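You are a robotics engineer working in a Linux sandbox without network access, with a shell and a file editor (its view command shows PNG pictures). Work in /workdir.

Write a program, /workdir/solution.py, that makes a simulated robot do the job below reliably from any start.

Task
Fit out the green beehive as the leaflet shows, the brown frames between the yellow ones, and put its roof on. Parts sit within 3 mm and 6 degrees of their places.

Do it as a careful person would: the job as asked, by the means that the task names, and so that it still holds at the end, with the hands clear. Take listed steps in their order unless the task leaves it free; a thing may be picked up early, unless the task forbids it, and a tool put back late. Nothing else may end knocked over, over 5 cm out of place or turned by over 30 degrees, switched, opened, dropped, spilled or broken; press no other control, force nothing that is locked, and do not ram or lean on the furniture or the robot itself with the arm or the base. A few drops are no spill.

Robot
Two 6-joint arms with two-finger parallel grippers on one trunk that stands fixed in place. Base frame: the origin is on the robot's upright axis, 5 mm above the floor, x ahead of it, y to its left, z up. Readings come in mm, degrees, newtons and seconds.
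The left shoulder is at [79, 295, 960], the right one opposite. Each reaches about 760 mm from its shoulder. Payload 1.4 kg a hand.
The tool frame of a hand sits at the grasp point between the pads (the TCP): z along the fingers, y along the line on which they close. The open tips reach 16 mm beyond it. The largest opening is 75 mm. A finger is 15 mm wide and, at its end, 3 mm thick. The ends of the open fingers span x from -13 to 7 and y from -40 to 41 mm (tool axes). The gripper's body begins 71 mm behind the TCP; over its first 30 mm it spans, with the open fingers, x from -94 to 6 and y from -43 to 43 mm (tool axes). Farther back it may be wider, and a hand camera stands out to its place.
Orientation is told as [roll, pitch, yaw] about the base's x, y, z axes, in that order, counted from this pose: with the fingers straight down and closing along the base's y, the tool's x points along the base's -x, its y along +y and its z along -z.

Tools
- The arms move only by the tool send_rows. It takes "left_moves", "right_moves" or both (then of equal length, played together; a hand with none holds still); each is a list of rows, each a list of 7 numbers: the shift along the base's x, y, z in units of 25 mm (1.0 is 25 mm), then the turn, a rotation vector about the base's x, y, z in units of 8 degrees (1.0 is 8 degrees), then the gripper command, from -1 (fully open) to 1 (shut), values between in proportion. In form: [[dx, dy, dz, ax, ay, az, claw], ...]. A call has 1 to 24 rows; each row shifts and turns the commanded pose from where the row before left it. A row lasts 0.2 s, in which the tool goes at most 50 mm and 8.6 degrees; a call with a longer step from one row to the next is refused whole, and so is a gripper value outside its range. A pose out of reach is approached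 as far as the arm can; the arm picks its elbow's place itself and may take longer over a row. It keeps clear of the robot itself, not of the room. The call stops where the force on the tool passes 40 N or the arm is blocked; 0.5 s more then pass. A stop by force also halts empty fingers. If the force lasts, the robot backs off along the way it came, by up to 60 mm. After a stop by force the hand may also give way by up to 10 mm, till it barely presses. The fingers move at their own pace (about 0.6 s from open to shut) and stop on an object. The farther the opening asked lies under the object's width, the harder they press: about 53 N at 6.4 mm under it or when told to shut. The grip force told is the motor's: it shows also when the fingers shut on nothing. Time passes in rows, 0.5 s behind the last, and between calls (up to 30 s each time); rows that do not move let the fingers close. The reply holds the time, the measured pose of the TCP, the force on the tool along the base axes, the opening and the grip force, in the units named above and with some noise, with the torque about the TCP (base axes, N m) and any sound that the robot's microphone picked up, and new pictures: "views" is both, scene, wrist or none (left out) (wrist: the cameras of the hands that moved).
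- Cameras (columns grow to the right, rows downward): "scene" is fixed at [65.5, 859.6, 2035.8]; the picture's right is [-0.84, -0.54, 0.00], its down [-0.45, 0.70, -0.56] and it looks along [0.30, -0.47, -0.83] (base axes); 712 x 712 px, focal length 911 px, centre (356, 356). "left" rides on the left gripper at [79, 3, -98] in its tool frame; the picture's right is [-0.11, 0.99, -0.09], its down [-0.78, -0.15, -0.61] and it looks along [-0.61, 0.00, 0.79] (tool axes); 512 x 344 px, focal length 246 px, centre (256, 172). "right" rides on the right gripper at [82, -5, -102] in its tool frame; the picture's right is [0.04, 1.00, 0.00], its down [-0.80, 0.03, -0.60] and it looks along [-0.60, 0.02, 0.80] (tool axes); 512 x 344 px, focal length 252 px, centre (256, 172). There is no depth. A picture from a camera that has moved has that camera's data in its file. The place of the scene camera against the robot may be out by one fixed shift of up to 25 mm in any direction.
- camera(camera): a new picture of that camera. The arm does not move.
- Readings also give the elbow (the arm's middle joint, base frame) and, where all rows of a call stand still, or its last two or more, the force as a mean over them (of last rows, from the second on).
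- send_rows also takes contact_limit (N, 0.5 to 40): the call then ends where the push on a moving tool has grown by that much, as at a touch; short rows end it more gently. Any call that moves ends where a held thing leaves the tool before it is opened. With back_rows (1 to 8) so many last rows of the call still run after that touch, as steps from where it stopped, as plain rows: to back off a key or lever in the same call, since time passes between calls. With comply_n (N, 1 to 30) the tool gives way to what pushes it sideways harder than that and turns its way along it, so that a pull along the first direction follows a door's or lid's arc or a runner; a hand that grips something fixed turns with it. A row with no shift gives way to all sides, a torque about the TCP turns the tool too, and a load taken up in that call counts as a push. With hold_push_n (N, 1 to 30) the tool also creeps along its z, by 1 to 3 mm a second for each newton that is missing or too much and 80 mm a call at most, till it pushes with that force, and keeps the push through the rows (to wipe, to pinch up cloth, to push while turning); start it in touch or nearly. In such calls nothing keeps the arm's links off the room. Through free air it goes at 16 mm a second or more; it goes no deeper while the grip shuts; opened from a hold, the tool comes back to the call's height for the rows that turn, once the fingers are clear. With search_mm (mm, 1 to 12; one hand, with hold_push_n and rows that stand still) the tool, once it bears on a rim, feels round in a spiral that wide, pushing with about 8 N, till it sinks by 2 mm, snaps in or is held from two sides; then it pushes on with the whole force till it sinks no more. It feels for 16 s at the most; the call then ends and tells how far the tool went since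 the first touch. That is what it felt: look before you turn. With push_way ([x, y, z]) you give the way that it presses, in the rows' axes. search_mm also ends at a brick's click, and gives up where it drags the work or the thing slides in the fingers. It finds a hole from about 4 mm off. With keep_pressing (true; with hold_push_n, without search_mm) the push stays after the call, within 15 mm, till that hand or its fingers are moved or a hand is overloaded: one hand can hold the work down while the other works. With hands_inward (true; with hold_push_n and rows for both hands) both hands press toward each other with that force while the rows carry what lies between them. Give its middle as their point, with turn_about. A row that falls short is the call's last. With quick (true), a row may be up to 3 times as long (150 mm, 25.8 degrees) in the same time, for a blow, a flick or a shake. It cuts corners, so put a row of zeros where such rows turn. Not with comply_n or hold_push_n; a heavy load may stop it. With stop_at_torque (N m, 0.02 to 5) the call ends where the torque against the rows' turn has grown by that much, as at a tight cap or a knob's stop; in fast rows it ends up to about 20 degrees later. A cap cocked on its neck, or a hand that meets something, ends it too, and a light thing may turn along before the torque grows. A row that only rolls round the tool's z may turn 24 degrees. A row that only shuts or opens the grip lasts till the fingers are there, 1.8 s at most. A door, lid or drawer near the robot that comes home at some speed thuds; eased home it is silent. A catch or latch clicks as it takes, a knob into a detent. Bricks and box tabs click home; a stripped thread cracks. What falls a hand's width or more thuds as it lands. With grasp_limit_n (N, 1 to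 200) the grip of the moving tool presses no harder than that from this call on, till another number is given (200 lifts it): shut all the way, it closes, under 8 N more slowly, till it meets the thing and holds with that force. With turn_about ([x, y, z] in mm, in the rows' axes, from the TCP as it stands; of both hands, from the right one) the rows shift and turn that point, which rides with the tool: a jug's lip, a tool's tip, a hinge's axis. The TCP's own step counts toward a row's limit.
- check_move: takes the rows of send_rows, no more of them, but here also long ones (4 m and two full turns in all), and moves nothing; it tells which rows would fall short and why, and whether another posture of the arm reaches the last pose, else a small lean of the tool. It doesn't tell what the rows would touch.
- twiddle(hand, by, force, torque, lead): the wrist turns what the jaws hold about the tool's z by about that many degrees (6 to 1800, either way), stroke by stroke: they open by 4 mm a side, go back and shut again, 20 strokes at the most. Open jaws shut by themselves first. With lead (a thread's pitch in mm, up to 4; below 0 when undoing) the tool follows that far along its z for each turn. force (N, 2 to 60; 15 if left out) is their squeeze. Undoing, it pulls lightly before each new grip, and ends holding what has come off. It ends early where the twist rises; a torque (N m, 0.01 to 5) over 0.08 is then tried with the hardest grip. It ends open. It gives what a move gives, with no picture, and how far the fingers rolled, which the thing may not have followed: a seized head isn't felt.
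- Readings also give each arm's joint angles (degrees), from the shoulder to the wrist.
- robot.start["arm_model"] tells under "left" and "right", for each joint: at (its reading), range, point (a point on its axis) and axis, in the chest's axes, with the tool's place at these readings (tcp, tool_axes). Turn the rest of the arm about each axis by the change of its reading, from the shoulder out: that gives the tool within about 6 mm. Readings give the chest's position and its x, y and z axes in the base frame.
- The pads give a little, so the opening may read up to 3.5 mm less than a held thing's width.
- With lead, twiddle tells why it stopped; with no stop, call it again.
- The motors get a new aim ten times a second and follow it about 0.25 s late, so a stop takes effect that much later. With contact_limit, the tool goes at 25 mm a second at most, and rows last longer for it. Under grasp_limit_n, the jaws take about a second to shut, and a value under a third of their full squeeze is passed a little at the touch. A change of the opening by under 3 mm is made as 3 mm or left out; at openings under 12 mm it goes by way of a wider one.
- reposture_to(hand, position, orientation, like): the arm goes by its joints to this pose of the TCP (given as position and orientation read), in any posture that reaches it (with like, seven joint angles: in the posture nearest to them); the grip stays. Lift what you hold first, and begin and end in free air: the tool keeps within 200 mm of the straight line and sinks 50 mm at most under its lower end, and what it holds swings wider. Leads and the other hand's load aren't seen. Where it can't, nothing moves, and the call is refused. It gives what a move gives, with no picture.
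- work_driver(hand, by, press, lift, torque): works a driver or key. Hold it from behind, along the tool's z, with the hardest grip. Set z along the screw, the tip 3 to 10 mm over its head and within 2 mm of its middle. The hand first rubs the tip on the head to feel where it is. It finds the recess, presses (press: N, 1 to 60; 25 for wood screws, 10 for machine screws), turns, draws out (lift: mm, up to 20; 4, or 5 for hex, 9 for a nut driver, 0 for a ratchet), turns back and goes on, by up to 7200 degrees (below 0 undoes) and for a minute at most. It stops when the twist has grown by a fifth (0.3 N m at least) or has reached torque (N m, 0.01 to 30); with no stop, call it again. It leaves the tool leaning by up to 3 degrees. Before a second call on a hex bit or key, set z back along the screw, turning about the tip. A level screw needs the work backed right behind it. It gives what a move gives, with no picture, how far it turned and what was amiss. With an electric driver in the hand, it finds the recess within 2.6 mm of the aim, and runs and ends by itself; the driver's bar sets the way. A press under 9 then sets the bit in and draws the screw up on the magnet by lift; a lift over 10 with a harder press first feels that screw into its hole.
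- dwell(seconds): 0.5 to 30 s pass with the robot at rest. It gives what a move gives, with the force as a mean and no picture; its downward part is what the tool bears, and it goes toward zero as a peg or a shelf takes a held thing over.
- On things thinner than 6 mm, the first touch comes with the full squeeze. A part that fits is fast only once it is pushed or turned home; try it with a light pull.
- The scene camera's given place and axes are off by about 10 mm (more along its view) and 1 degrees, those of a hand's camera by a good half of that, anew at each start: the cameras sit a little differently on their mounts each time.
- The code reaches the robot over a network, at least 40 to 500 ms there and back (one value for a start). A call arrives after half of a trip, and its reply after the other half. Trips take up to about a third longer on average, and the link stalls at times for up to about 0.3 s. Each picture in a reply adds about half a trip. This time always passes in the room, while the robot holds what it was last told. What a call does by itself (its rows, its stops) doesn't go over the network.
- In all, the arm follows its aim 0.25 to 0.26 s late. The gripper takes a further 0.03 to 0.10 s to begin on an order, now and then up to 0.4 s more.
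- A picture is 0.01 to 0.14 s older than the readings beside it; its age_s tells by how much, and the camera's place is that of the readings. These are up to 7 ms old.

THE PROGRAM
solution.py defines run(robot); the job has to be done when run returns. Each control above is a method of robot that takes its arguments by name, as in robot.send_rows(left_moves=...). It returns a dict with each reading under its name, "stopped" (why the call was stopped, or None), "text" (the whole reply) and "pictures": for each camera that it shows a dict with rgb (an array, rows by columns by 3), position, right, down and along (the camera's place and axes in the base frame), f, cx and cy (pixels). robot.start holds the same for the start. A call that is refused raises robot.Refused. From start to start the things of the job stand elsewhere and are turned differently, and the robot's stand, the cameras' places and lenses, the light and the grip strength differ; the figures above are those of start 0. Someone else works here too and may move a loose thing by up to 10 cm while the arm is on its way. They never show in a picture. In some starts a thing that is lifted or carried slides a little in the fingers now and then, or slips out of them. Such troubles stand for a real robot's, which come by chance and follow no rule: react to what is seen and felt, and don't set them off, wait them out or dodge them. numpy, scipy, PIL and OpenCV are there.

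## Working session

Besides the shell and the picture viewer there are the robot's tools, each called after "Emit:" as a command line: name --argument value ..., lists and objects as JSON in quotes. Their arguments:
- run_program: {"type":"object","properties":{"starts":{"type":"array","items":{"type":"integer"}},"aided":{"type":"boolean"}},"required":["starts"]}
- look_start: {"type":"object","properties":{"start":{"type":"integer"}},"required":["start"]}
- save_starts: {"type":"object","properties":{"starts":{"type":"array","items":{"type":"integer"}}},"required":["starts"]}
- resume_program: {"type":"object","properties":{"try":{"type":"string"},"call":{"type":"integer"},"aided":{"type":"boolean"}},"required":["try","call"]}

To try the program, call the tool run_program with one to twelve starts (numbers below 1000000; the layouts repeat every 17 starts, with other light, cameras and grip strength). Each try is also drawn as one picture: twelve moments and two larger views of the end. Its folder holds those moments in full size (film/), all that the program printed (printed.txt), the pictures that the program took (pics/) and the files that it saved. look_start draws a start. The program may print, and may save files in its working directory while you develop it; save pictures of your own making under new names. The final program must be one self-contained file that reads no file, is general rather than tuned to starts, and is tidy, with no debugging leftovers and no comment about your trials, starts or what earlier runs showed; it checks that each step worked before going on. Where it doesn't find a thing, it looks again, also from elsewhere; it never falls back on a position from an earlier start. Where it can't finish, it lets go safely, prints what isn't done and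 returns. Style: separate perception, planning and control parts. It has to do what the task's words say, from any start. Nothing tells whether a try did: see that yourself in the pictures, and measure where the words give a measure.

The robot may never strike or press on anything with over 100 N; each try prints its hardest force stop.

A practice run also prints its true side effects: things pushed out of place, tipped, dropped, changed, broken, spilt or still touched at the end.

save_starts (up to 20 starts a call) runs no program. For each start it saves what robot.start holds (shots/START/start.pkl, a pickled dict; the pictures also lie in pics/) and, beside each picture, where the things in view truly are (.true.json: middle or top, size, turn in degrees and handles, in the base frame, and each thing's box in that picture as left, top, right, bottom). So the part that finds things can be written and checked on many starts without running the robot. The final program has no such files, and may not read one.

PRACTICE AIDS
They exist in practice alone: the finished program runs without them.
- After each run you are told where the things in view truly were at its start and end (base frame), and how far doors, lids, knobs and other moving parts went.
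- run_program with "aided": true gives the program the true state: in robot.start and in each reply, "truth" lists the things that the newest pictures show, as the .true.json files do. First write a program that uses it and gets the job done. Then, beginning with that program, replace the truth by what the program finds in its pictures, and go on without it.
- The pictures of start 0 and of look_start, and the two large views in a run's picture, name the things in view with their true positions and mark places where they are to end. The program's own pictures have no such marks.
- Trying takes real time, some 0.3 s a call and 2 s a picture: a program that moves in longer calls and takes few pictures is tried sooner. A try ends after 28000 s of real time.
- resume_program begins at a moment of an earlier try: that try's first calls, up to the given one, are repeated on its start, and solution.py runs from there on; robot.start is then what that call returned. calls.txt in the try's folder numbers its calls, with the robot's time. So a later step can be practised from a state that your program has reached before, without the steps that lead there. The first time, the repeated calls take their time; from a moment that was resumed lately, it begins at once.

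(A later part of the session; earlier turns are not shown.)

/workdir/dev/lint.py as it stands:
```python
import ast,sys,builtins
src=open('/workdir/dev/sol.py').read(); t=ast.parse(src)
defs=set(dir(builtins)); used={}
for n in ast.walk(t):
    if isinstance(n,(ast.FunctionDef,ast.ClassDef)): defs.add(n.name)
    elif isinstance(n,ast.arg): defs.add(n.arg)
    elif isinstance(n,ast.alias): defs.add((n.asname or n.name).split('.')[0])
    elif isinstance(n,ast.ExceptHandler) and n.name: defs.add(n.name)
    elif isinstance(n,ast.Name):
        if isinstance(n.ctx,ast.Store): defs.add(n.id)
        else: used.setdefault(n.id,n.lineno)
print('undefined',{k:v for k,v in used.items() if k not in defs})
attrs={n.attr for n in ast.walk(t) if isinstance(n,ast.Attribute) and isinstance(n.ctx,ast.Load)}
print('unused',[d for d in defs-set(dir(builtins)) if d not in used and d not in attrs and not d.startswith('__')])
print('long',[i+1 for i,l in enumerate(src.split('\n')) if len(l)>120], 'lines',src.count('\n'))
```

```bash
cd /workdir && wc -l src/*.py && python dev/lint.py; cat build.py; cat dev/log.py; cat dev/exp.py
```

```text
   203 src/a_geometry.py
   211 src/b_shapes.py
   302 src/c_belief.py
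   706 src/d_vision.py
   528 src/e_planning.py
   323 src/g_control.py
   296 src/h_job.py
  2569 total
undefined {}
unused ['_', 'args']
long [] lines 2569
import sys,glob
s=''.join(open(f).read() for f in sorted(glob.glob('/workdir/src/*.py')))
open('/workdir/dev/sol.py','w').write(s)
if len(sys.argv)>1:
    for f in sys.argv[1:]:
        if f!='final': s+='\n\n'+open('/workdir/dev/'+f+'.py').read()
    open('/workdir/solution.py','w').write(s)
import pickle, time as _time, traceback, zlib as _zlib
class _Logged:
    def __init__(s, robot):
        s.robot, s.start, s.Refused, s.calls = robot, robot.start, robot.Refused, [('start', {}, s.slim(robot.start))]
    @staticmethod
    def slim(r):
        r = dict(r); r['pictures'] = {c: {k: v for k, v in p.items() if k != 'rgb'} for c, p in (r.get('pictures') or {}).items()}; r['wall'] = _time.time(); return r
    def __getattr__(s, name):
        def call(**kw):
            try: r = getattr(s.robot, name)(**kw)
            except s.Refused as e:
                s.calls.append((name, kw, str(e))); print('REFUSED', name, e); raise
            s.calls.append((name, kw, s.slim(r)))
            if r.get('heard') or r.get('stopped'): trace('HEARD/STOPPED', r.get('heard'), r.get('stopped'))
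            if r.get('time', 0) > SIM_LIMIT: raise SystemError('sim limit')
            return r
        return call
class _Notes:
    def append(s, note):
        with open('notes.pkl', 'ab') as f: pickle.dump(note, f)
_run = run
NOTES, EVENTS, SIM_LIMIT = _Notes(), [], 2300
def _dump(): pickle.dump(dict(calls=ROBOT.calls, events=EVENTS), open('log.pkl', 'wb'))
def run(robot):
    global ROBOT
    np.set_printoptions(precision=2, suppress=True, linewidth=170)
    ROBOT = _Logged(robot)
    try: _run(ROBOT)
    except Exception: trace('CRASH', traceback.format_exc()); print(traceback.format_exc()[-300:])
    finally:
        _dump(); print('calls', len(ROBOT.calls), 'cpu', round(_time.process_time()), 'rss', __import__('resource').getrusage(0).ru_maxrss // 1000)
import os
_S = int(os.getcwd().rsplit('start', 1)[1])
_PLAN = {3: range(3), 9: range(3), 11: range(3), 13: range(3), 4: range(3), 2: range(3, 10), 14: range(3, 10), 15: range(5, 8), 0: range(3, 9),
         1: range(10, 14), 7: range(10, 14), 12: range(10, 14)}
SIM_LIMIT = 900
def _exp_run(self):
    self.survey()
    for k in _PLAN.get(_S % 17, range(14)):
        if not self.accomplish(SEATS[k]) and any(self.world.held_by(a) for a in self.hands): return
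    for arm in self.hands:
        with suppress(Setback): self.park(arm)
Job.run = _exp_run; Job.ATTEMPTS = 3
```

```bash
cd /workdir && cat src/h_job.py
```

```text
# ======================================================================================================
# The job
# ======================================================================================================

# Postures of the left arm; those of the right arm are their mirror images.
REST = np.array([45, 0, 100, 78, 0, 0]) * DEG
SURVEY = np.array([(38, 10, 90, 78, 0, 10), (8, 10, 90, 78, 0, -6), (-24, 10, 90, 84, 0, 0), (-42, 26, 66, 80, 6, 0),
                   (-14, 38, 52, 70, -8, -8), (-12, 38, 50, 80, -10, 70), (14, 38, 52, 70, 8, 8),
                   (24, 38, 50, 80, 12, -70), (-14, 38, 50, 80, 12, -60)]) * DEG


def mirrored(joints, arm):
    side = SIDES[arm.hand]
    return joints * (side, 1, 1, 1, side, side)


def trace(*args):
    pass


class Job:
    """Goes through the leaflet's steps."""

    ATTEMPTS = 6

    def __init__(self, robot):
        self.world = world = World()
        self.hands = {arm: Hand(robot, world, arm) for arm in world.arms.values()}
        self.eyes, self.planner = Eyes(robot, world), Planner(world)
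        self.seated, self.attempts = {}, dict.fromkeys(SEATS, 0)

    def run(self):
        with suppress(Setback):
            self.survey()
        while self.open_seats() and self.accomplish(self.open_seats()[0]):
            self.seated = {seat: part for seat, part in self.seated.items() if seat.holds(part, self.world, 3.5)}
        if self.open_seats():
            print('Not done:', ', '.join(seat.part for seat in self.open_seats()))
        for arm in sorted(self.hands, key=lambda arm: not self.world.held_by(arm)):
            with suppress(Setback):
                self.free_hand(arm)
        for arm in list(self.hands) * 2:
            with suppress(Setback):
                self.park(arm)

    def open_seats(self):
        return [seat for seat in SEATS if seat not in self.seated]

    def accomplish(self, seat):
        while self.attempts[seat] < self.ATTEMPTS:
            self.attempts[seat] += 1
            try:
                self.take_stock(seat)
                self.fit(seat)
                return True
            except Setback as setback:
                print(f'Setback: {setback}.')
                trace('SETBACK', setback)
        return False

    # ---- looking

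    def survey(self):
        inventory, pictures = Inventory(self.eyes), []
        for round_number, least_share in enumerate((0.58, 0.55, 0.5)):
            shots = [shot for hand in self.hands.values() for shot in self.tour(hand, again=round_number > 0)]
            pictures += [self.eyes.develop(shot) for shot in shots + [self.eyes.shoot('scene')]]
            inventory.complete(pictures, least_share)
            trace('survey', inventory.missing())
            if not inventory.missing():
                return

    def tour(self, hand, again):
        """Pictures from high above the table. The first ones, with open fingers, tell how the camera sits."""
        arm, shots = hand.arm, []
        changes = again * self.planner.random.uniform(-1, 1, SURVEY.shape) * (12, 0, 0, 6, 8, 35) * DEG
        for joints in mirrored(SURVEY + changes, arm):
            if len(shots) == 4 and not again:
                arm.camera_mount = find_camera_mount(shots, arm.camera_mount)
                hand.set_gap(4)
            hand.swing([joints])
            shots.append(self.eyes.shoot(arm.hand))
        hand.swing([mirrored(REST, arm)])
        return shots

    def candidates(self, seat):
        parts = [part for part in self.world.named(seat.part) if part not in self.seated.values()]
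        return [part for part in parts if part.parent in self.hands] or parts

    def take_stock(self, seat):
        """Finds out what has become of the things that a step needs."""
        for arm, hand in self.hands.items():
            part = self.world.held_by(arm)
            if part and hand.gap < 1.2:
                hand.servo.bear(0)
                part.put(placed(-carry(part.pose, part.skin)[:, 2].min() * Z) @ part.pose, np.zeros(6))
                part.misses += 1
        for part in [self.world[seat.host]] + self.candidates(seat):
            if not part.known:
                raise Setback(f'the {part.name} was not found')
            for thing in reversed(part.stack):
                if thing.misses:
                    self.seek(thing)

    def seek(self, thing):
        """Looks from several sides for a thing that is not where it was."""
        world, pictures = self.world, [self.eyes.picture('scene')]
        for arm in sorted(self.hands, key=lambda arm: length(thing.middle - arm.foot.pose[:3, 3])):
            self.park(world.other(arm))
            for joints in self.planner.viewpoints(arm, thing.middle):
                self.travel(arm, joints)
                pictures.append(self.eyes.picture(arm.hand))
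            if self.eyes.find_again(thing, pictures):
                return
        raise Setback(f'the {thing.name} is lost')

    def confirm(self, arm, *things):
        """Looks with the arm's camera and makes sure that the things are about where they were."""
        places = {each: each.middle for thing in things for each in thing.stack}
        self.eyes.look(arm, list(places))
        for thing in things:
            if thing.misses or length(thing.middle - places[thing]) > 20:
                raise Setback(f'the {thing.name} is not where it was')

    # ---- moving

    def way(self, arm, joints):
        load = self.world.held_by(arm)
        room = Room(self.world, arm, arm.posture.gap, load and (load, load.local_pose), in_transit=True)
        for margin in (24, 15, 8) * bool(np.isfinite(joints).all()):
            corners = find_path(room, arm.posture.joints, joints, self.planner.random, margin)
            if corners:
                return corners
        raise Setback(f'no free way for the {arm.hand} arm')

    def travel(self, arm, joints):
        self.hands[arm].swing(self.way(arm, joints)[1:])

    def approach(self, arm, tool):
        """Travels to a tool pose, with a stop short of it to see whether the table is still as it was."""
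        goal = arm.joints_for(tool)
        self.eyes.check_table()
        corners = short_of_end(self.way(arm, goal), 110)
        if len(corners) > 1:
            places = {thing: thing.middle for thing in self.world.known() if thing.parent is None}
            self.hands[arm].swing(corners[1:])
            self.eyes.look(arm)
            self.eyes.check_table()
            for thing, place in places.items():
                if length(thing.middle - place) > 20:
                    raise Setback(f'the {thing.name} has been moved')
        self.travel(arm, goal)

    def park(self, arm):
        if length(arm.posture.joints - mirrored(REST, arm)) > 5 * DEG:
            self.travel(arm, mirrored(REST, arm))

    # ---- handling

    def fit(self, seat):
        parts = self.candidates(seat)
        for _ in range(5):
            move = self.planner.next_move(parts, seat)
            trace('move', move)
            if move is None:
                break
            try:
                self.carry_out(move)
            except Setback:
                self.planner.failures.append(move)
                raise
            if move.seat:
                return
            parts = [move.part]
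        raise Setback(f'no way to bring the {seat.part} to its place')

    def carry_out(self, move):
        part, arm = move.part, move.grip.arm
        self.park(self.world.other(arm))
        if part.parent is not arm:
            self.pick(part, move.grip)
        deliver = self.insert if move.seat else self.hand_over if move.taker else self.set_down
        deliver(part, move)

    def free_hand(self, arm):
        part = self.world.held_by(arm)
        move = part and self.planner.put_away(part)
        if move:
            self.carry_out(move)

    def take_hold(self, part, grip, rising):
        arm, hand = grip.arm, self.hands[grip.arm]
        gap = self.planner.opening(grip, part)
        pads = PAD_MIDDLE + grid((-8, 8), (-grip.width / 2, grip.width / 2), [0])
        hand.set_gap(gap)
        self.approach(arm, backed_off(part.pose @ grip.tool, 45 if rising else 70, rising))
        self.confirm(arm, part)
        for distance, slack in ((22, (3, 0.2 * (gap - grip.width), 5)), (0, (1.3, 0.8, 1.5))):
            hand.glide(backed_off(part.pose @ grip.tool, distance, rising))
            self.confirm(arm, part)
            tool = backed_off(part.pose @ grip.tool, distance, rising)
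            hand.settle(tool, pads, tool[:3, :3].T / np.c_[slack].T)
        trace('before grasp', part, grip)
        hand.set_gap(0)
        if abs(hand.gap - grip.width + 1) > 4 or hand.gap < 1.2:
            hand.set_gap(gap)
            hand.glide(backed_off(arm.pose, 45, rising))
            raise Setback(f'the {part.name} is not between the fingers')
        # The pads bring the part to their middle and turn it parallel to themselves.
        slid = twist_of(inverse(arm.pose) @ part.pose @ grip.tool) * (1, 0, 1, 0, 1, 0)
        part.put(arm.pose @ moved(slid) @ inverse(grip.tool), (1, 0.5, 1, 1, 1.5, 1), arm, arm.pose)
        hand.servo.bear(HANDLING[part.name].weight, carry(part.local_pose, part.shape.core[None])[0])

    def let_go(self, arm, part, host, rising=1):
        hand = self.hands[arm]
        gap = self.planner.opening(Grip(arm, inverse(part.pose) @ arm.pose, hand.gap), part)
        hand.servo.bear(0)
        hand.relax()
        hand.set_gap(gap)
        if part.parent is arm:
            part.put(part.pose, (1, 1, 1.5, 1, 1, 1), host, placed(part.middle))
        hand.glide(backed_off(arm.pose, 45 if rising else 70, rising))

    def pick(self, part, grip):
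        arm, hand, lift, hosts = grip.arm, self.hands[grip.arm], self.planner.lift(part), part.stack[1:]
        self.take_hold(part, grip, 1)
        hand.glide(placed(lift) @ arm.pose, sway_of(part, Z) if 'slide' in part.name else None)
        for thing in hosts + [part]:
            thing.stir(1.5)
        self.confirm(arm, part)
        trace('lifted', part, grip)

    def bring(self, part, pose, *hosts):
        self.approach(part.parent, pose @ inverse(part.local_pose))
        part.stir(1)
        self.confirm(part.parent, part, *hosts)

    def post_lookout(self, move):
        """Brings the idle arm's camera to where it can watch. Returns that arm in a list, or an empty list."""
        idle, joints = self.world.other(move.grip.arm), self.planner.lookout(move)
        trace('lookout', joints is not None and (joints / DEG).round())
        if joints is not None:
            with suppress(Setback):
                self.hands[idle].set_gap(4)
                self.travel(idle, joints)
                return [idle]
        return []

    def insert(self, part, move):
        arm, seat, host = part.parent, move.seat, self.world[move.seat.host]
        self.bring(part, placed(seat.exit(self.world)) @ move.pose, host.stack[-1])
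        helpers = self.post_lookout(move)

        def watch():
            part.stir(0.3)
            for thing in host.stack:
                thing.stir(0.2 if thing.parent else 0.6)
            for helper in helpers:
                self.eyes.look(helper, [part] + host.stack)
            self.confirm(arm, part, host.stack[-1])

        insertion = Insertion(self.hands[arm], part, seat, watch)
        try:
            insertion.run()
        except Setback:
            insertion.withdraw()
            raise
        self.let_go(arm, part, host)
        host.stack[-1].stir(0.6)
        for watcher in helpers + [arm]:
            self.eyes.look(watcher, part.stack)
        trace('seated', part, seat, self.world)
        if not seat.holds(part, self.world):
            raise Setback(f'the {part.name} does not sit right')
        self.seated[seat] = part

    def set_down(self, part, move):
        arm = part.parent
        self.bring(part, placed(Planner.SET_DOWN) @ move.pose)
        self.hands[arm].glide(placed(-2.5 * Z) @ move.pose @ inverse(part.local_pose))
        self.let_go(arm, part, None)
        self.confirm(arm, part)

    def hand_over(self, part, move):
        giver = part.parent
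        self.bring(part, move.pose)
        self.take_hold(part, move.taker, 0)
        self.let_go(giver, part, None, 0)
        part.stir(1.5)
        self.confirm(move.taker.arm, part)


def run(robot):
    Job(robot).run()
```

```bash
cd /workdir && cat src/e_planning.py
```

```text
# ======================================================================================================
# Planning: room to move
# ======================================================================================================

LINK_BALL_COUNT = sum(len(balls) for balls in LINK_BALLS.values())
UPPER_ARM_COUNT = len(LINK_BALLS[1])
OUTWARD = np.array([[np.cos(angle), np.sin(angle), -0.45] for angle in np.arange(-40, 61, 20) * DEG])


class Room:
    """Tells how near an arm, with what it holds, comes to anything else.

    `poses` overrides where things are (None: nowhere). `load` is the held thing and its pose in the tool.
    In transit the other arm counts too, and the height over the table counts only in part, which keeps
    the way above things that somebody may have moved.
    """

    FAR = 40.0

    def __init__(self, world, arm, gap, load=None, poses=None, in_transit=False):
        self.arm, self.gap = arm, gap
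        poses = {**{thing: thing.pose for thing in world.known()}, **(poses or {})}
        self.things = [(thing, inverse(pose)) for thing, pose in poses.items()
                       if pose is not None and not (load and thing is load[0])]
        self.load = carry(load[1], load[0].skin) if load else None
        self.trunk = carry(world.base.pose, TRUNK + [[-18], [18]])
        self.shoulder = carry(arm.foot.pose, np.outer((-60, -25, 5), Z))
        other = world.other(arm)
        self.other = other.balls(other.posture.joints, other.posture.gap) if in_transit else None
        self.height_share = 0.25 if in_transit else 1
        self.near_edge = world.table[:, 0].min() - 10
        # What stands behind the kit is unknown, so a leaning fence keeps the arm over the kit.
        self.fence = (np.vstack([world.table, (450, 600), (450, -600)]) @ OUTWARD[:, :2].T).max(0) + 70

    def from_things(self, points, radii):
        gaps = np.minimum(points[..., 2] * self.height_share, (self.fence - points @ OUTWARD.T).min(-1))
        gaps = np.minimum(gaps, outside(np.abs(points - self.trunk.mean(0)) - np.ptp(self.trunk, axis=0) / 2))
        gaps = np.minimum(gaps, self.FAR + radii)
        for thing, back in self.things:
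            shape, local = thing.shape, carry(back, points) / thing.scale
            near = (np.abs(local - shape.middle) - (shape.bounds[1] - shape.middle)).max(-1) * thing.scale < gaps
            gaps[near] = np.minimum(gaps[near], shape.distance(local[near]) * thing.scale)
        return gaps - radii

    def clearance(self, joints):
        """The least distance for each row of joint angles; bulky parts count as a little bigger."""
        middles, radii = self.arm.balls(joints, self.gap)
        bulky = radii > 13
        gaps = self.from_things(middles[:, UPPER_ARM_COUNT:], (radii + 4 * bulky)[UPPER_ARM_COUNT:]).min(1)
        hand = bulky & (np.arange(len(radii)) >= LINK_BALL_COUNT) | (np.arange(len(radii)) == LINK_BALL_COUNT)
        spots, sizes = middles[:, hand], radii[hand]
        if self.load is not None:
            load = carry(self.arm.frames(joints)[:, 6], self.load)
            gaps = np.minimum(gaps, self.from_things(load, 0).min(1))
            gaps = np.minimum(gaps, load[..., 0].mean(1) - self.near_edge)
            spots, sizes = np.concatenate([spots, load[:, ::4]], 1), np.r_[sizes, np.zeros(len(self.load[::4]))]
        own = np.concatenate([middles[:, :UPPER_ARM_COUNT], np.tile(self.shoulder, (len(joints), 1, 1))], 1)
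        gaps = np.minimum(gaps, ball_gaps(spots, sizes, own, np.full(own.shape[1], 50)))
        if self.other is not None:
            spots = np.concatenate([spots, middles[:, :LINK_BALL_COUNT]], 1)
            gaps = np.minimum(gaps, ball_gaps(spots, np.r_[sizes, radii[:LINK_BALL_COUNT]], *self.other))
        return gaps


def ball_gaps(middles, radii, other_middles, other_radii):
    squares = (middles ** 2).sum(-1)[..., None] + (other_middles ** 2).sum(-1)[..., None, :] \
        - 2 * middles @ other_middles.swapaxes(-1, -2)
    return (np.sqrt(np.abs(squares)) - radii[:, None] - other_radii).min((-1, -2))


def find_path(room, start, goal, random, margin):
    """Corners of a way through joint space that keeps the margin, except close to its ends; or None."""
    levers = np.array([550, 550, 400, 260, 200, 140])
    at_ends = np.minimum(room.clearance(np.array([start, goal])), margin) - 2

    def free_part(first, last):
        steps = np.linspace(first, last, int(length((last - first) * levers) / 20) + 2)
        needed = (at_ends + margin ** 2 / 5000 * length((steps[:, None] - [start, goal]) * levers)).min(1)
        return steps[np.logical_and.accumulate(room.clearance(steps) >= np.minimum(needed, margin))]

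    def joins(first, last):
        steps = free_part(first, last)
        return len(steps) > 0 and np.allclose(steps[-1], last)

    def nearest(tree, joints):
        return min(tree, key=lambda branch: length((branch[-1] - joints) * levers))

    def shortened(corners):
        last = next((i for i in range(len(corners) - 1, 1, -1) if joins(corners[0], corners[i])), 1)
        return corners if len(corners) == 1 else [corners[0]] + shortened(corners[last:])

    if joins(start, goal):
        return [start, goal]
    trees = [[start]], [[goal]]
    for attempt in range(300):
        spread = min(0.06 + 0.008 * attempt, 0.6)
        target = start + (goal - start) * random.random() + spread * (random.normal(size=6) - (0, 0.7, 0.7, 0, 0, 0))
        target = np.clip(target, JOINT_LOW + 4 * DEG, JOINT_HIGH - 4 * DEG)
        side = attempt % 2
        branch = nearest(trees[side], target)
        steps = free_part(branch[-1], target)
        if len(steps) > 1:
            trees[side].append(branch + [steps[-1]])
            halves = [trees[side][-1], nearest(trees[1 - side], steps[-1])]
            if joins(steps[-1], halves[1][-1]):
                return shortened(halves[side] + halves[1 - side][::-1])
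    return None


def short_of_end(corners, distance):
    """The way as far as where the tool comes within `distance` of its end; only its start if that is near."""
    end = link_frames(corners[-1])[6, :3, 3]
    for index in reversed(range(len(corners) - 1)):
        steps = np.linspace(corners[index], corners[index + 1], 40)
        far = steps[length(link_frames(steps)[:, 6, :3, 3] - end) > distance]
        if len(far):
            return corners[:index + 1] + [far[-1]] * bool(length(far[-1] - far[0]) > 8 * DEG)
    return corners[:1]


# ======================================================================================================
# Planning: the leaflet's steps
# ======================================================================================================

@dataclass
class Gate:
    """A narrow opening that a part enters at `distance` before its place.

    The section that enters lies `depth` behind the part's leading face. It has `play` to either side
    along the two axes across the way. Over an open `porch` it enters higher by so much, and is then lowered.
    """
    distance: float
    play: tuple
    depth: float = 0.0
    porch: float = 0.0


def ear_gates(depth):
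    """A part that hangs by two ears passes the rim of the box, and then two pairs of spacers."""
    return Gate(23.5, (4, 1.3), depth), Gate(6.7, (1.1, 4), depth)


@dataclass(eq=False)
class Seat:
    """Where a part belongs on its host, and the straight way in, which is `depth` long.

    A part that runs in guides may wedge there. It leans from the wall within its play, to give the hand room.
    """
    part: str
    host: str
    place: tuple
    depth: float
    gates: tuple
    way_out: tuple = (0, 0, 1)
    guided: bool = False

    def pose(self, world):
        host = world[self.host]
        return host.pose @ placed(np.multiply(self.place, host.scale)) @ turned(0, 2 * DEG * self.guided)

    def pose_for(self, part, world):
        """The seat's pose at the heading that is nearest to the part's."""
        return max(self.pose(world) @ HANDLING[self.part].turns, key=lambda pose: pose[:3, 0] @ part.pose[:3, 0])

    def holds(self, part, world, allowance=2.6):
        """Whether the part sits in this seat."""
        miss = inverse(self.pose_for(part, world)) @ part.pose
        middle = part.shape.middle * part.scale
        turn = twist_of(miss)[3:] * (1, 1, HANDLING[self.part].headings < 3)
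        return length(carry(miss, middle[None])[0] - middle) < allowance and length(turn) < 5 * DEG

    def exit(self, world):
        """From its place to where the part is clear of its host."""
        host = world[self.host]
        return host.pose[:3, :3] @ self.way_out * (self.depth * host.scale + 18)


SLIDE_GATES = (Gate(38, (0.9, 1.1)),)
FRAME_GATES = (Gate(91.9, (6, 5)), *ear_gates(91.9))
SEATS = [
    Seat('landing board', 'hive', (ENTRANCE_X, FRONT - 26, 7.4), 32.3, (Gate(32.3, (0.8, 3), porch=2.7),), (0, -1, 0),
         guided=True),
    Seat('entrance slide', 'hive', (ENTRANCE_X, FRONT - 2.4, 21.2), 38, SLIDE_GATES, guided=True),
    Seat('vent slide', 'hive', (VENT_X, FRONT - 2.4, 21.2), 38, SLIDE_GATES, guided=True),
    Seat('feeder', 'hive', (79.3, 0, 49), 93.5, (Gate(86, (4, 6)), Gate(70, (4, 3.8)), *ear_gates(70))),
    Seat('float', 'feeder', (0, 0, 2.4), 91, (Gate(81.3, (2.1, 2.5)),)),
    Seat('excluder', 'hive', (40.3, 0, 15.7), 127, (Gate(103.3, (5, 1.5)), *ear_gates(103.3))),
    Seat('brood frame', 'hive', (-21.9, 0, 27.1), 115.4, FRAME_GATES),
    Seat('brood frame', 'hive', (-56, 0, 27.1), 115.4, FRAME_GATES),
    Seat('honey frame', 'hive', (12.2, 0, 27.1), 115.4, FRAME_GATES),
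    Seat('honey frame', 'hive', (-90, 0, 27.1), 115.4, FRAME_GATES),
    Seat('crown board', 'hive', (0, 0, 134.9), 7.6, (Gate(7.6, (1.3, 1.1)),)),
    Seat('feed bung', 'crown board', FEED_HOLE + (-0.9,), 8.4, (Gate(8.4, (0.85, 0.85)),)),
    Seat('cell plug', 'crown board', CELL_HOLE + (-0.9,), 8.4, (Gate(8.4, (0.8, 0.8)),)),
    Seat('roof', 'hive', (0, 0, 130), 36, (Gate(12.5, (2.4, 2.4)),)),
]


# ======================================================================================================
# Planning: grasps and regrasps
# ======================================================================================================

@dataclass
class Pinch:
    """A place at which the pads can hold a part, the line on which they close, and the width there."""
    point: tuple
    across: np.ndarray
    width: float
    cost: float = 0.0


@dataclass
class Handling:
    """How a part can be held, at how many headings it is alike, its newtons, and whether it stands safely."""
    pinches: list
    headings: int
    weight: float
    stands: bool = True

    @property
    def turns(self):
        return turned(2, np.arange(self.headings) * 2 * np.pi / self.headings)


def bar_pinches(top, width):
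    return [Pinch((0, y, top - 4.5), X, width, abs(y) / 25) for y in (0, -22, 22, -45, 45)] \
        + [Pinch((0, y, top - 6.8), Z, 13.6, 6) for y in (-58, 58)]


SLIDE_PINCHES = [Pinch((0, -14, 52), X, 13.4), Pinch((0, 0, 51), X, 40, 1.5), Pinch((0, 0, 12), X, 40, 1.5),
                 Pinch((0, 0, 9), Y, 4.1, 0.5), Pinch((0, -10, 53), Y, 23.9, 0.5)]
HANDLING = {
    'landing board': Handling([Pinch((0, -21, 17.5), X, 29.2), Pinch((0, -21.2, 16), Y, 9.6)], 1, 0.2),
    'entrance slide': Handling(SLIDE_PINCHES, 1, 0.15, stands=False),
    'vent slide': Handling(SLIDE_PINCHES, 1, 0.15, stands=False),
    'feeder': Handling([Pinch((22.2, y, 72), X, 2, abs(y) / 30) for y in (-15, 0, 15)], 2, 0.6),
    'float': Handling([Pinch((0, 0, 67), turned(2, angle * DEG)[:3, 0], 11.8) for angle in range(0, 180, 15)], 2, 0.15),
    'excluder': Handling(bar_pinches(116.8, 12), 2, 0.3, stands=False),
    'brood frame': Handling(bar_pinches(105.7, 17.8), 2, 0.5, stands=False),
    'honey frame': Handling(bar_pinches(105.7, 17.8), 2, 0.5, stands=False),
    'crown board': Handling([Pinch((0, 0, 19.5), X, 43.5), Pinch((0, 0, 19.5), Y, 15.3)], 1, 1.3),
    'feed bung': Handling([Pinch((0, 0, 19), X, 39.3)], 24, 0.15),
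    'cell plug': Handling([Pinch((0, 0, 19), X, 30.5)], 24, 0.1),
    'roof': Handling([Pinch((x, 0, 52.5), Y, 16, x / 10) for x in (0, 15)], 2, 3.2),
}


@dataclass
class Grip:
    """A hand at a part: the tool's pose in the part's frame, and the width between the pads."""
    arm: ArmModel
    tool: np.ndarray
    width: float
    cost: float = 0.0

    def resembles(self, other, spacing):
        return self.arm is other.arm and np.abs((self.tool - other.tool) / (1, 1, 1, 50)).max() < spacing

    def balls(self):
        """The open hand in the part's frame, with room to spare."""
        balls = gripper_balls(self.width + 12, self.arm.camera_mount[:3, 3])
        return carry(self.tool, balls[:, :3]), 1.4 * balls[:, 3]


@dataclass
class Move:
    """Take the part with `grip` and bring it to `pose`: into its seat, onto the table, or to the taker."""
    part: Thing
    grip: Grip
    pose: np.ndarray
    cost: float
    seat: Seat = None
    taker: Grip = None


def all_grips(arm, part):
    grips = []
    for pinch in HANDLING[part.name].pinches:
        for across in (pinch.across, -pinch.across):
            down = -Z if abs(across[2]) < 0.5 else Y
            upright = placed(np.multiply(pinch.point, part.scale), np.c_[np.cross(across, down), across, down])
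            grips += [Grip(arm, tool, pinch.width * part.scale, pinch.cost)
                      for tool in upright @ turned(1, np.arange(-180, 180, 4) * DEG) @ placed(-PAD_MIDDLE)]
    balls = {width: gripper_balls(width + 6, arm.camera_mount[:3, 3]) for width in {grip.width for grip in grips}}
    return [grip for grip in grips if (part.shape.distance(carry(grip.tool, balls[grip.width][:, :3]) / part.scale)
                                       * part.scale > balls[grip.width][:, 3]).all()]


def backed_off(tools, distance=45, rising=1.0):
    """Where open fingers are after they have left a part backward and upward, along their pads."""
    up = Z - tools[..., :3, 1] * tools[..., 2:3, 1]
    back = -tools[..., :3, 2] * (0.1 + np.abs(tools[..., 2:3, 2]))
    return placed(distance * unit(rising * up + back)) @ tools


def posture_cost(joints):
    room = joint_room(joints) / DEG
    return np.where(room > 3, np.maximum(0, 16 - room) ** 2 / 50, np.inf)


def in_sight(eye, points, scene, middles, radii):
    """Which points neither the things of the scene nor some balls hide from an eye."""
    rays, depths = unit(points - eye), length(points - eye)
    nearest = np.clip((middles - eye) @ rays.T, 0, depths)[..., None] * rays + eye
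    past_balls = (length(nearest - middles[:, None]) > radii[:, None] + 4).all(0)
    return past_balls & (cast_rays(eye, rays, scene)[0] > depths - 3)


def cost_of(option):
    return option.cost


def varied(grips, spacing, count):
    """The cheapest grips of each arm, without those that are much like a cheaper one."""
    chosen = {grip.arm: [] for grip in grips}
    for grip in sorted(grips, key=cost_of):
        if len(chosen[grip.arm]) < count and not any(grip.resembles(other, spacing) for other in chosen[grip.arm]):
            chosen[grip.arm].append(grip)
    return sum(chosen.values(), [])


class Planner:
    """Chooses the hand and the grip for a part, and a regrasp where no one grip will do."""

    REGRASP_COST = 5.0
    SET_DOWN = 30 * Z

    def __init__(self, world):
        self.world = world
        self.random = np.random.default_rng(0)
        self.failures = []  # the moves that went wrong

    def next_move(self, parts, seat):
        """The best Move toward the seat for one of the parts, or None."""
        givers = {part: self._givers(part) for part in parts}
        moves = [move for part in parts for move in self._into_seat(givers[part], part, seat)]
        if min(map(cost_of, moves), default=np.inf) > self.REGRASP_COST + 4:
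            part = min(parts, key=lambda part: min(map(cost_of, givers[part]), default=np.inf))
            grips = self._grips(part)
            givers, last = varied(givers[part], 0.15, 40), self._into_seat(grips, part, seat)
            moves += self._regrasps(part, givers, last)
            moves = moves or self._regrasps(part, givers, self._regrasps(part, varied(grips, 0.4, 120), last))
        return min(moves, key=cost_of, default=None)

    def put_away(self, part):
        """A Move that sets the held part on the table, or None."""
        holders = self._givers(part)
        return min(self._by_table(part, holders, holders), key=cost_of, default=None)

    def lift(self, part):
        """The way that frees a part from what it rests in."""
        for seat in SEATS:
            if seat.part == part.name and part.parent is self.world[seat.host]:
                return seat.exit(self.world)
        low = carry(part.pose, part.skin)[:, 2].min()
        tops = [carry(host.pose, host.corners)[:, 2].max() for host in part.stack[1:]]
        return Z * max(max(tops, default=0) - low + 16, 40)

    def opening(self, grip, part):
        """The gap at which the fingers have the most room, beside the part and beside its neighbours."""
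        joints = grip.arm.joints_for(np.array([backed_off(part.pose @ grip.tool, way) for way in (0, 12, 30)]))
        gaps = np.minimum(grip.width + np.array([5, 8, 12, 16, 22]), FULL_GAP)
        return max(gaps, key=lambda gap: min((gap - grip.width) / 2, 1 + np.nanmin(
            Room(self.world, grip.arm, gap, poses={part: None}).clearance(joints), initial=Room.FAR)))

    def _outlooks(self, room, spot, eyes, margin):
        """The free postures that put the arm's camera at one of the eyes, turned to the spot; and those eyes."""
        along = unit(spot - eyes)
        right = unit(np.cross(along, self.random.normal(size=eyes.shape)))
        cameras = placed(eyes, np.stack([right, np.cross(along, right), along], -1)) @ turned(0, -16 * DEG)
        joints = room.arm.joints_for(cameras @ inverse(room.arm.camera_mount))
        good = np.flatnonzero(joint_room(joints) > 5 * DEG)[:600]
        if len(good):
            good = good[room.clearance(joints[good]) > margin]
        return joints[good], eyes[good]

    def viewpoints(self, arm, spot, count=3):
        """High postures from which the arm's camera sees the spot, each from another side."""
        load = self.world.held_by(arm)
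        room = Room(self.world, arm, arm.posture.gap, load and (load, load.local_pose), in_transit=True)
        eyes = spot * (1, 1, 0) + self.random.normal(size=(2500, 3)) * (130, 130, 30) + (-60, 0, 370)
        joints, eyes = self._outlooks(room, spot, eyes, 35)
        scene, back = [(thing, thing.pose) for thing in self.world.known() if thing is not load], unit(eyes - spot)
        worth, chosen = back[:, 2] ** 2 * np.where(cast_rays(spot + 20 * Z, back, scene)[0] > 1e3, 1, 0.3), []
        while len(chosen) < count and worth.max(initial=0) > 0:
            chosen.append(joints[worth.argmax()])
            worth *= np.minimum(length(back - back[worth.argmax()]) / 0.8, 1)
        return chosen

    def lookout(self, move):
        """A posture from which the idle arm sees the part go into its seat across the other camera's view."""
        part, worker, arm = move.part, move.grip.arm, self.world.other(move.grip.arm)
        poses = placed(np.outer((0, 0.25, 0.6, 1), move.seat.exit(self.world))) @ move.pose
        tools = poses @ inverse(part.local_pose)
        middles, radii = worker.balls(np.nan_to_num(worker.joints_for(np.r_[tools, backed_off(tools[:1])])), FULL_GAP)
        room = Room(self.world, arm, arm.posture.gap, in_transit=True)
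        room.other = np.vstack(middles[:, radii > 7]), np.tile(radii[radii > 7], len(middles))
        spot = carry(tools[1], PAD_MIDDLE[None])[0] - 25 * Z
        backs = unit(self.random.normal(size=(9000, 3)) * (1, 1, 0.3) + 1.1 * Z)
        joints, eyes = self._outlooks(room, spot, spot + backs * self.random.uniform(200, 520, (9000, 1)), 32)
        aside = length(np.cross(unit(eyes - spot), unit((tools[1] @ worker.camera_mount)[:3, 3] - spot)))
        worth = aside ** 2 / np.maximum(length(eyes - spot), 200 + part.shape.radius)
        best = np.argsort(-worth)[:60]
        scene = [(thing, thing.pose) for thing in self.world.known() if thing is not part]
        points = carry(poses[1], part.shape.edge_points[::12] * part.scale)
        worth = [worth[i] * in_sight(eyes[i], points, scene, middles[1], radii).mean() for i in best]
        return joints[best[np.argmax(worth)]] if worth else None

    def _rate(self, grips, part, pose, way_out):
        """For each grip: the cost of moving the part between `pose` and `way_out`, and its best heading."""
        turns = HANDLING[part.name].turns
        tools = pose @ turns[:, None] @ np.array([grip.tool for grip in grips])
        costs = np.full(tools.shape[:2], np.inf)
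        for arm, width in {(grip.arm, grip.width) for grip in grips}:
            some = np.array([grip.arm is arm and grip.width == width for grip in grips])
            costs[:, some] = self._rate_tools(arm, width, tools[:, some].reshape(-1, 4, 4), part,
                                              way_out).reshape(len(turns), -1)
        return [(grip, grip.cost + cost, turn) for grip, cost, turn in zip(grips, costs.min(0), turns[costs.argmin(0)])
                if np.isfinite(cost)]

    def _rate_tools(self, arm, width, tools, part, way_out):
        shares = np.linspace(0, 1, 2 + int(length(way_out) / 45))
        joints = arm.joints_for(np.concatenate([placed(shares[:, None, None] * way_out) @ tools, [backed_off(tools)]]))
        costs = posture_cost(joints).max(0)
        some = np.isfinite(costs)
        if some.any():
            room = Room(self.world, arm, width + 3, poses={part: None})
            gaps = room.clearance(joints[:, some].reshape(-1, 6)).reshape(len(joints), -1)
            costs[some] += np.where(gaps.min(0) > -0.3, np.maximum(0, 6 - gaps.min(0)) ** 2 / 8, np.inf) \
                + np.maximum(0, 15 - gaps[-2:].min(0)) / 8
        looking_down = -(tools @ arm.camera_mount)[:, 2, 2]
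        return costs + 2 * (0.8 - np.minimum(looking_down, 0.8)) ** 2

    def _wary(self, grip, part):
        """A grip costs the more, the more often its like has failed."""
        count = sum(move.part is part and grip.resembles(move.grip, 0.25) for move in self.failures)
        return replace(grip, cost=grip.cost + count ** 2)

    def _grips(self, part):
        return [self._wary(grip, part) for arm in self.world.arms.values() for grip in all_grips(arm, part)]

    def _givers(self, part):
        """The grips with which the part can be taken from where it is."""
        if isinstance(part.parent, ArmModel):
            return [self._wary(Grip(part.parent, inverse(part.local_pose), part.parent.posture.gap + 1), part)]
        return [replace(grip, tool=turn @ grip.tool, cost=cost)
                for grip, cost, turn in self._rate(self._grips(part), part, part.pose, self.lift(part))]

    def _into_seat(self, grips, part, seat):
        pose = seat.pose(self.world)
        return [Move(part, grip, pose @ turn, cost, seat)
                for grip, cost, turn in grips and self._rate(grips, part, pose, seat.exit(self.world))]

    def _regrasps(self, part, givers, next_moves):
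        """Moves of the givers after which one of the next moves can begin."""
        handling, moves = HANDLING[part.name], []
        takers = varied([replace(move.grip, cost=move.cost) for move in next_moves], 0.15, 3 + 36 // handling.headings)
        takers = [replace(grip, tool=turn @ grip.tool) for grip in takers for turn in handling.turns]
        if givers and takers:
            moves = self._by_table(part, givers, takers) if handling.stands else []
            moves = moves or [move for arm in self.world.arms.values() for move in self._by_hand(
                part, [grip for grip in givers if grip.arm is arm], [grip for grip in takers if grip.arm is not arm])]
        return moves

    @staticmethod
    def _reach(grips, poses, retreats=(0,)):
        """The cost of the arm's posture for each pose of a part (rows) and each grip (columns)."""
        back = placed(np.outer(retreats, -Z))[:, None]
        return np.transpose([grip.cost + posture_cost(grip.arm.joints_for(poses @ grip.tool @ back)).max(0)
                             for grip in grips])

    def free_places(self, part):
        """Upright poses on the table that are clear of everything else, and how cramped each is."""
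        world = self.world
        spots = grid(*(np.arange(low, high, 30) for low, high in WORK_AREA.T), [0])
        poses = placed(spots)[:, None] @ turned(2, np.arange(0, 360, 20) * DEG)
        poses = self.random.permutation(poses.reshape(-1, 4, 4))
        outline = grid(*np.linspace(*part.shape.bounds[:, :2], 7).T, [3]) * part.scale
        poses = poses[world.overhang(poses[:, :3, 3]) < -20 - 0.15 * part.shape.radius]
        overhang, gaps = world.overhang(carry(poses, part.corners)).max(1), np.full(len(poses), 60.0)
        for thing in set(world.known()) - {part}:
            local = carry(inverse(thing.middle_pose) @ poses, outline)
            gaps = np.minimum(gaps, outside(np.abs(local) - np.ptp(thing.corners, axis=0) / 2).min(1))
        return poses[gaps > 18][:2500], ((60 - gaps) / 30 + np.maximum(overhang, 0) / 20)[gaps > 18][:2500]

    def _by_table(self, part, givers, takers):
        """Regrasps for which the part is set down."""
        poses, cramped = self.free_places(part)
        rough, moves = cramped + sum(self._reach(grips, poses).min(1) for grips in (givers, takers)), []
        for tried, i in enumerate(np.argsort(rough)[:min(60, np.isfinite(rough).sum())]):
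            taking = [cost for _, cost, _ in self._rate(takers, part, poses[i], self.SET_DOWN)]
            moves += [Move(part, grip, poses[i] @ turn, cost + min(taking) + cramped[i] + self.REGRASP_COST)
                      for grip, cost, turn in taking and self._rate(givers, part, poses[i], self.SET_DOWN)]
            if moves and tried > 8:
                break
        return moves

    def _by_hand(self, part, givers, takers):
        """Hand-overs in the free air between the arms."""
        if not givers or not takers:
            return []
        count = 1200 + 3000 // len(givers)
        draws = self.random.normal(size=(count, 6)) * (35, 50, 45, 0.7, 0.7, 0) + (375, 0, 230, 0, 0, 0)
        poses = moved(draws) @ turned(2, self.random.uniform(0, 2 * np.pi, count)) @ placed(-part.shape.middle)
        taking = self._reach(takers, poses, (0, 70)) + (length(draws[:, 3:]) + (draws[:, 2] - 200) / 80)[:, None]
        hands, moves = [taker.balls() for taker in takers], []
        for giver, giving in zip(givers, self._reach(givers, poses, (0, 70)).T):
            apart = np.array([ball_gaps(*giver.balls(), *hand) for hand in hands])
            costs = giving[:, None] + taking + np.where(apart > 2, np.maximum(0, 15 - apart) / 3, np.inf)
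            for i in np.argsort(costs.min(1))[:4 + 60 // len(givers)]:
                taker = takers[costs[i].argmin()]
                if np.isfinite(costs[i].min()) and self._can_meet(part, poses[i], (giver, taker)):
                    moves.append(Move(part, giver, poses[i], costs[i].min() + self.REGRASP_COST, taker=taker))
                    break
        return moves

    def _can_meet(self, part, pose, grips):
        arms = []
        for grip in grips:
            joints = grip.arm.joints_for(np.array([backed_off(pose @ grip.tool, way, 0) for way in (0, 70)]))
            room = Room(self.world, grip.arm, grip.width + 12, (part, inverse(grip.tool)))
            if room.clearance(joints).min() < 25:
                return False
            arms.append(grip.arm.balls(joints[0], grip.width + 12))
        return all(ball_gaps(middles[:LINK_BALL_COUNT], radii[:LINK_BALL_COUNT], *other) > 25
                   for (middles, radii), other in (arms, arms[::-1]))
```

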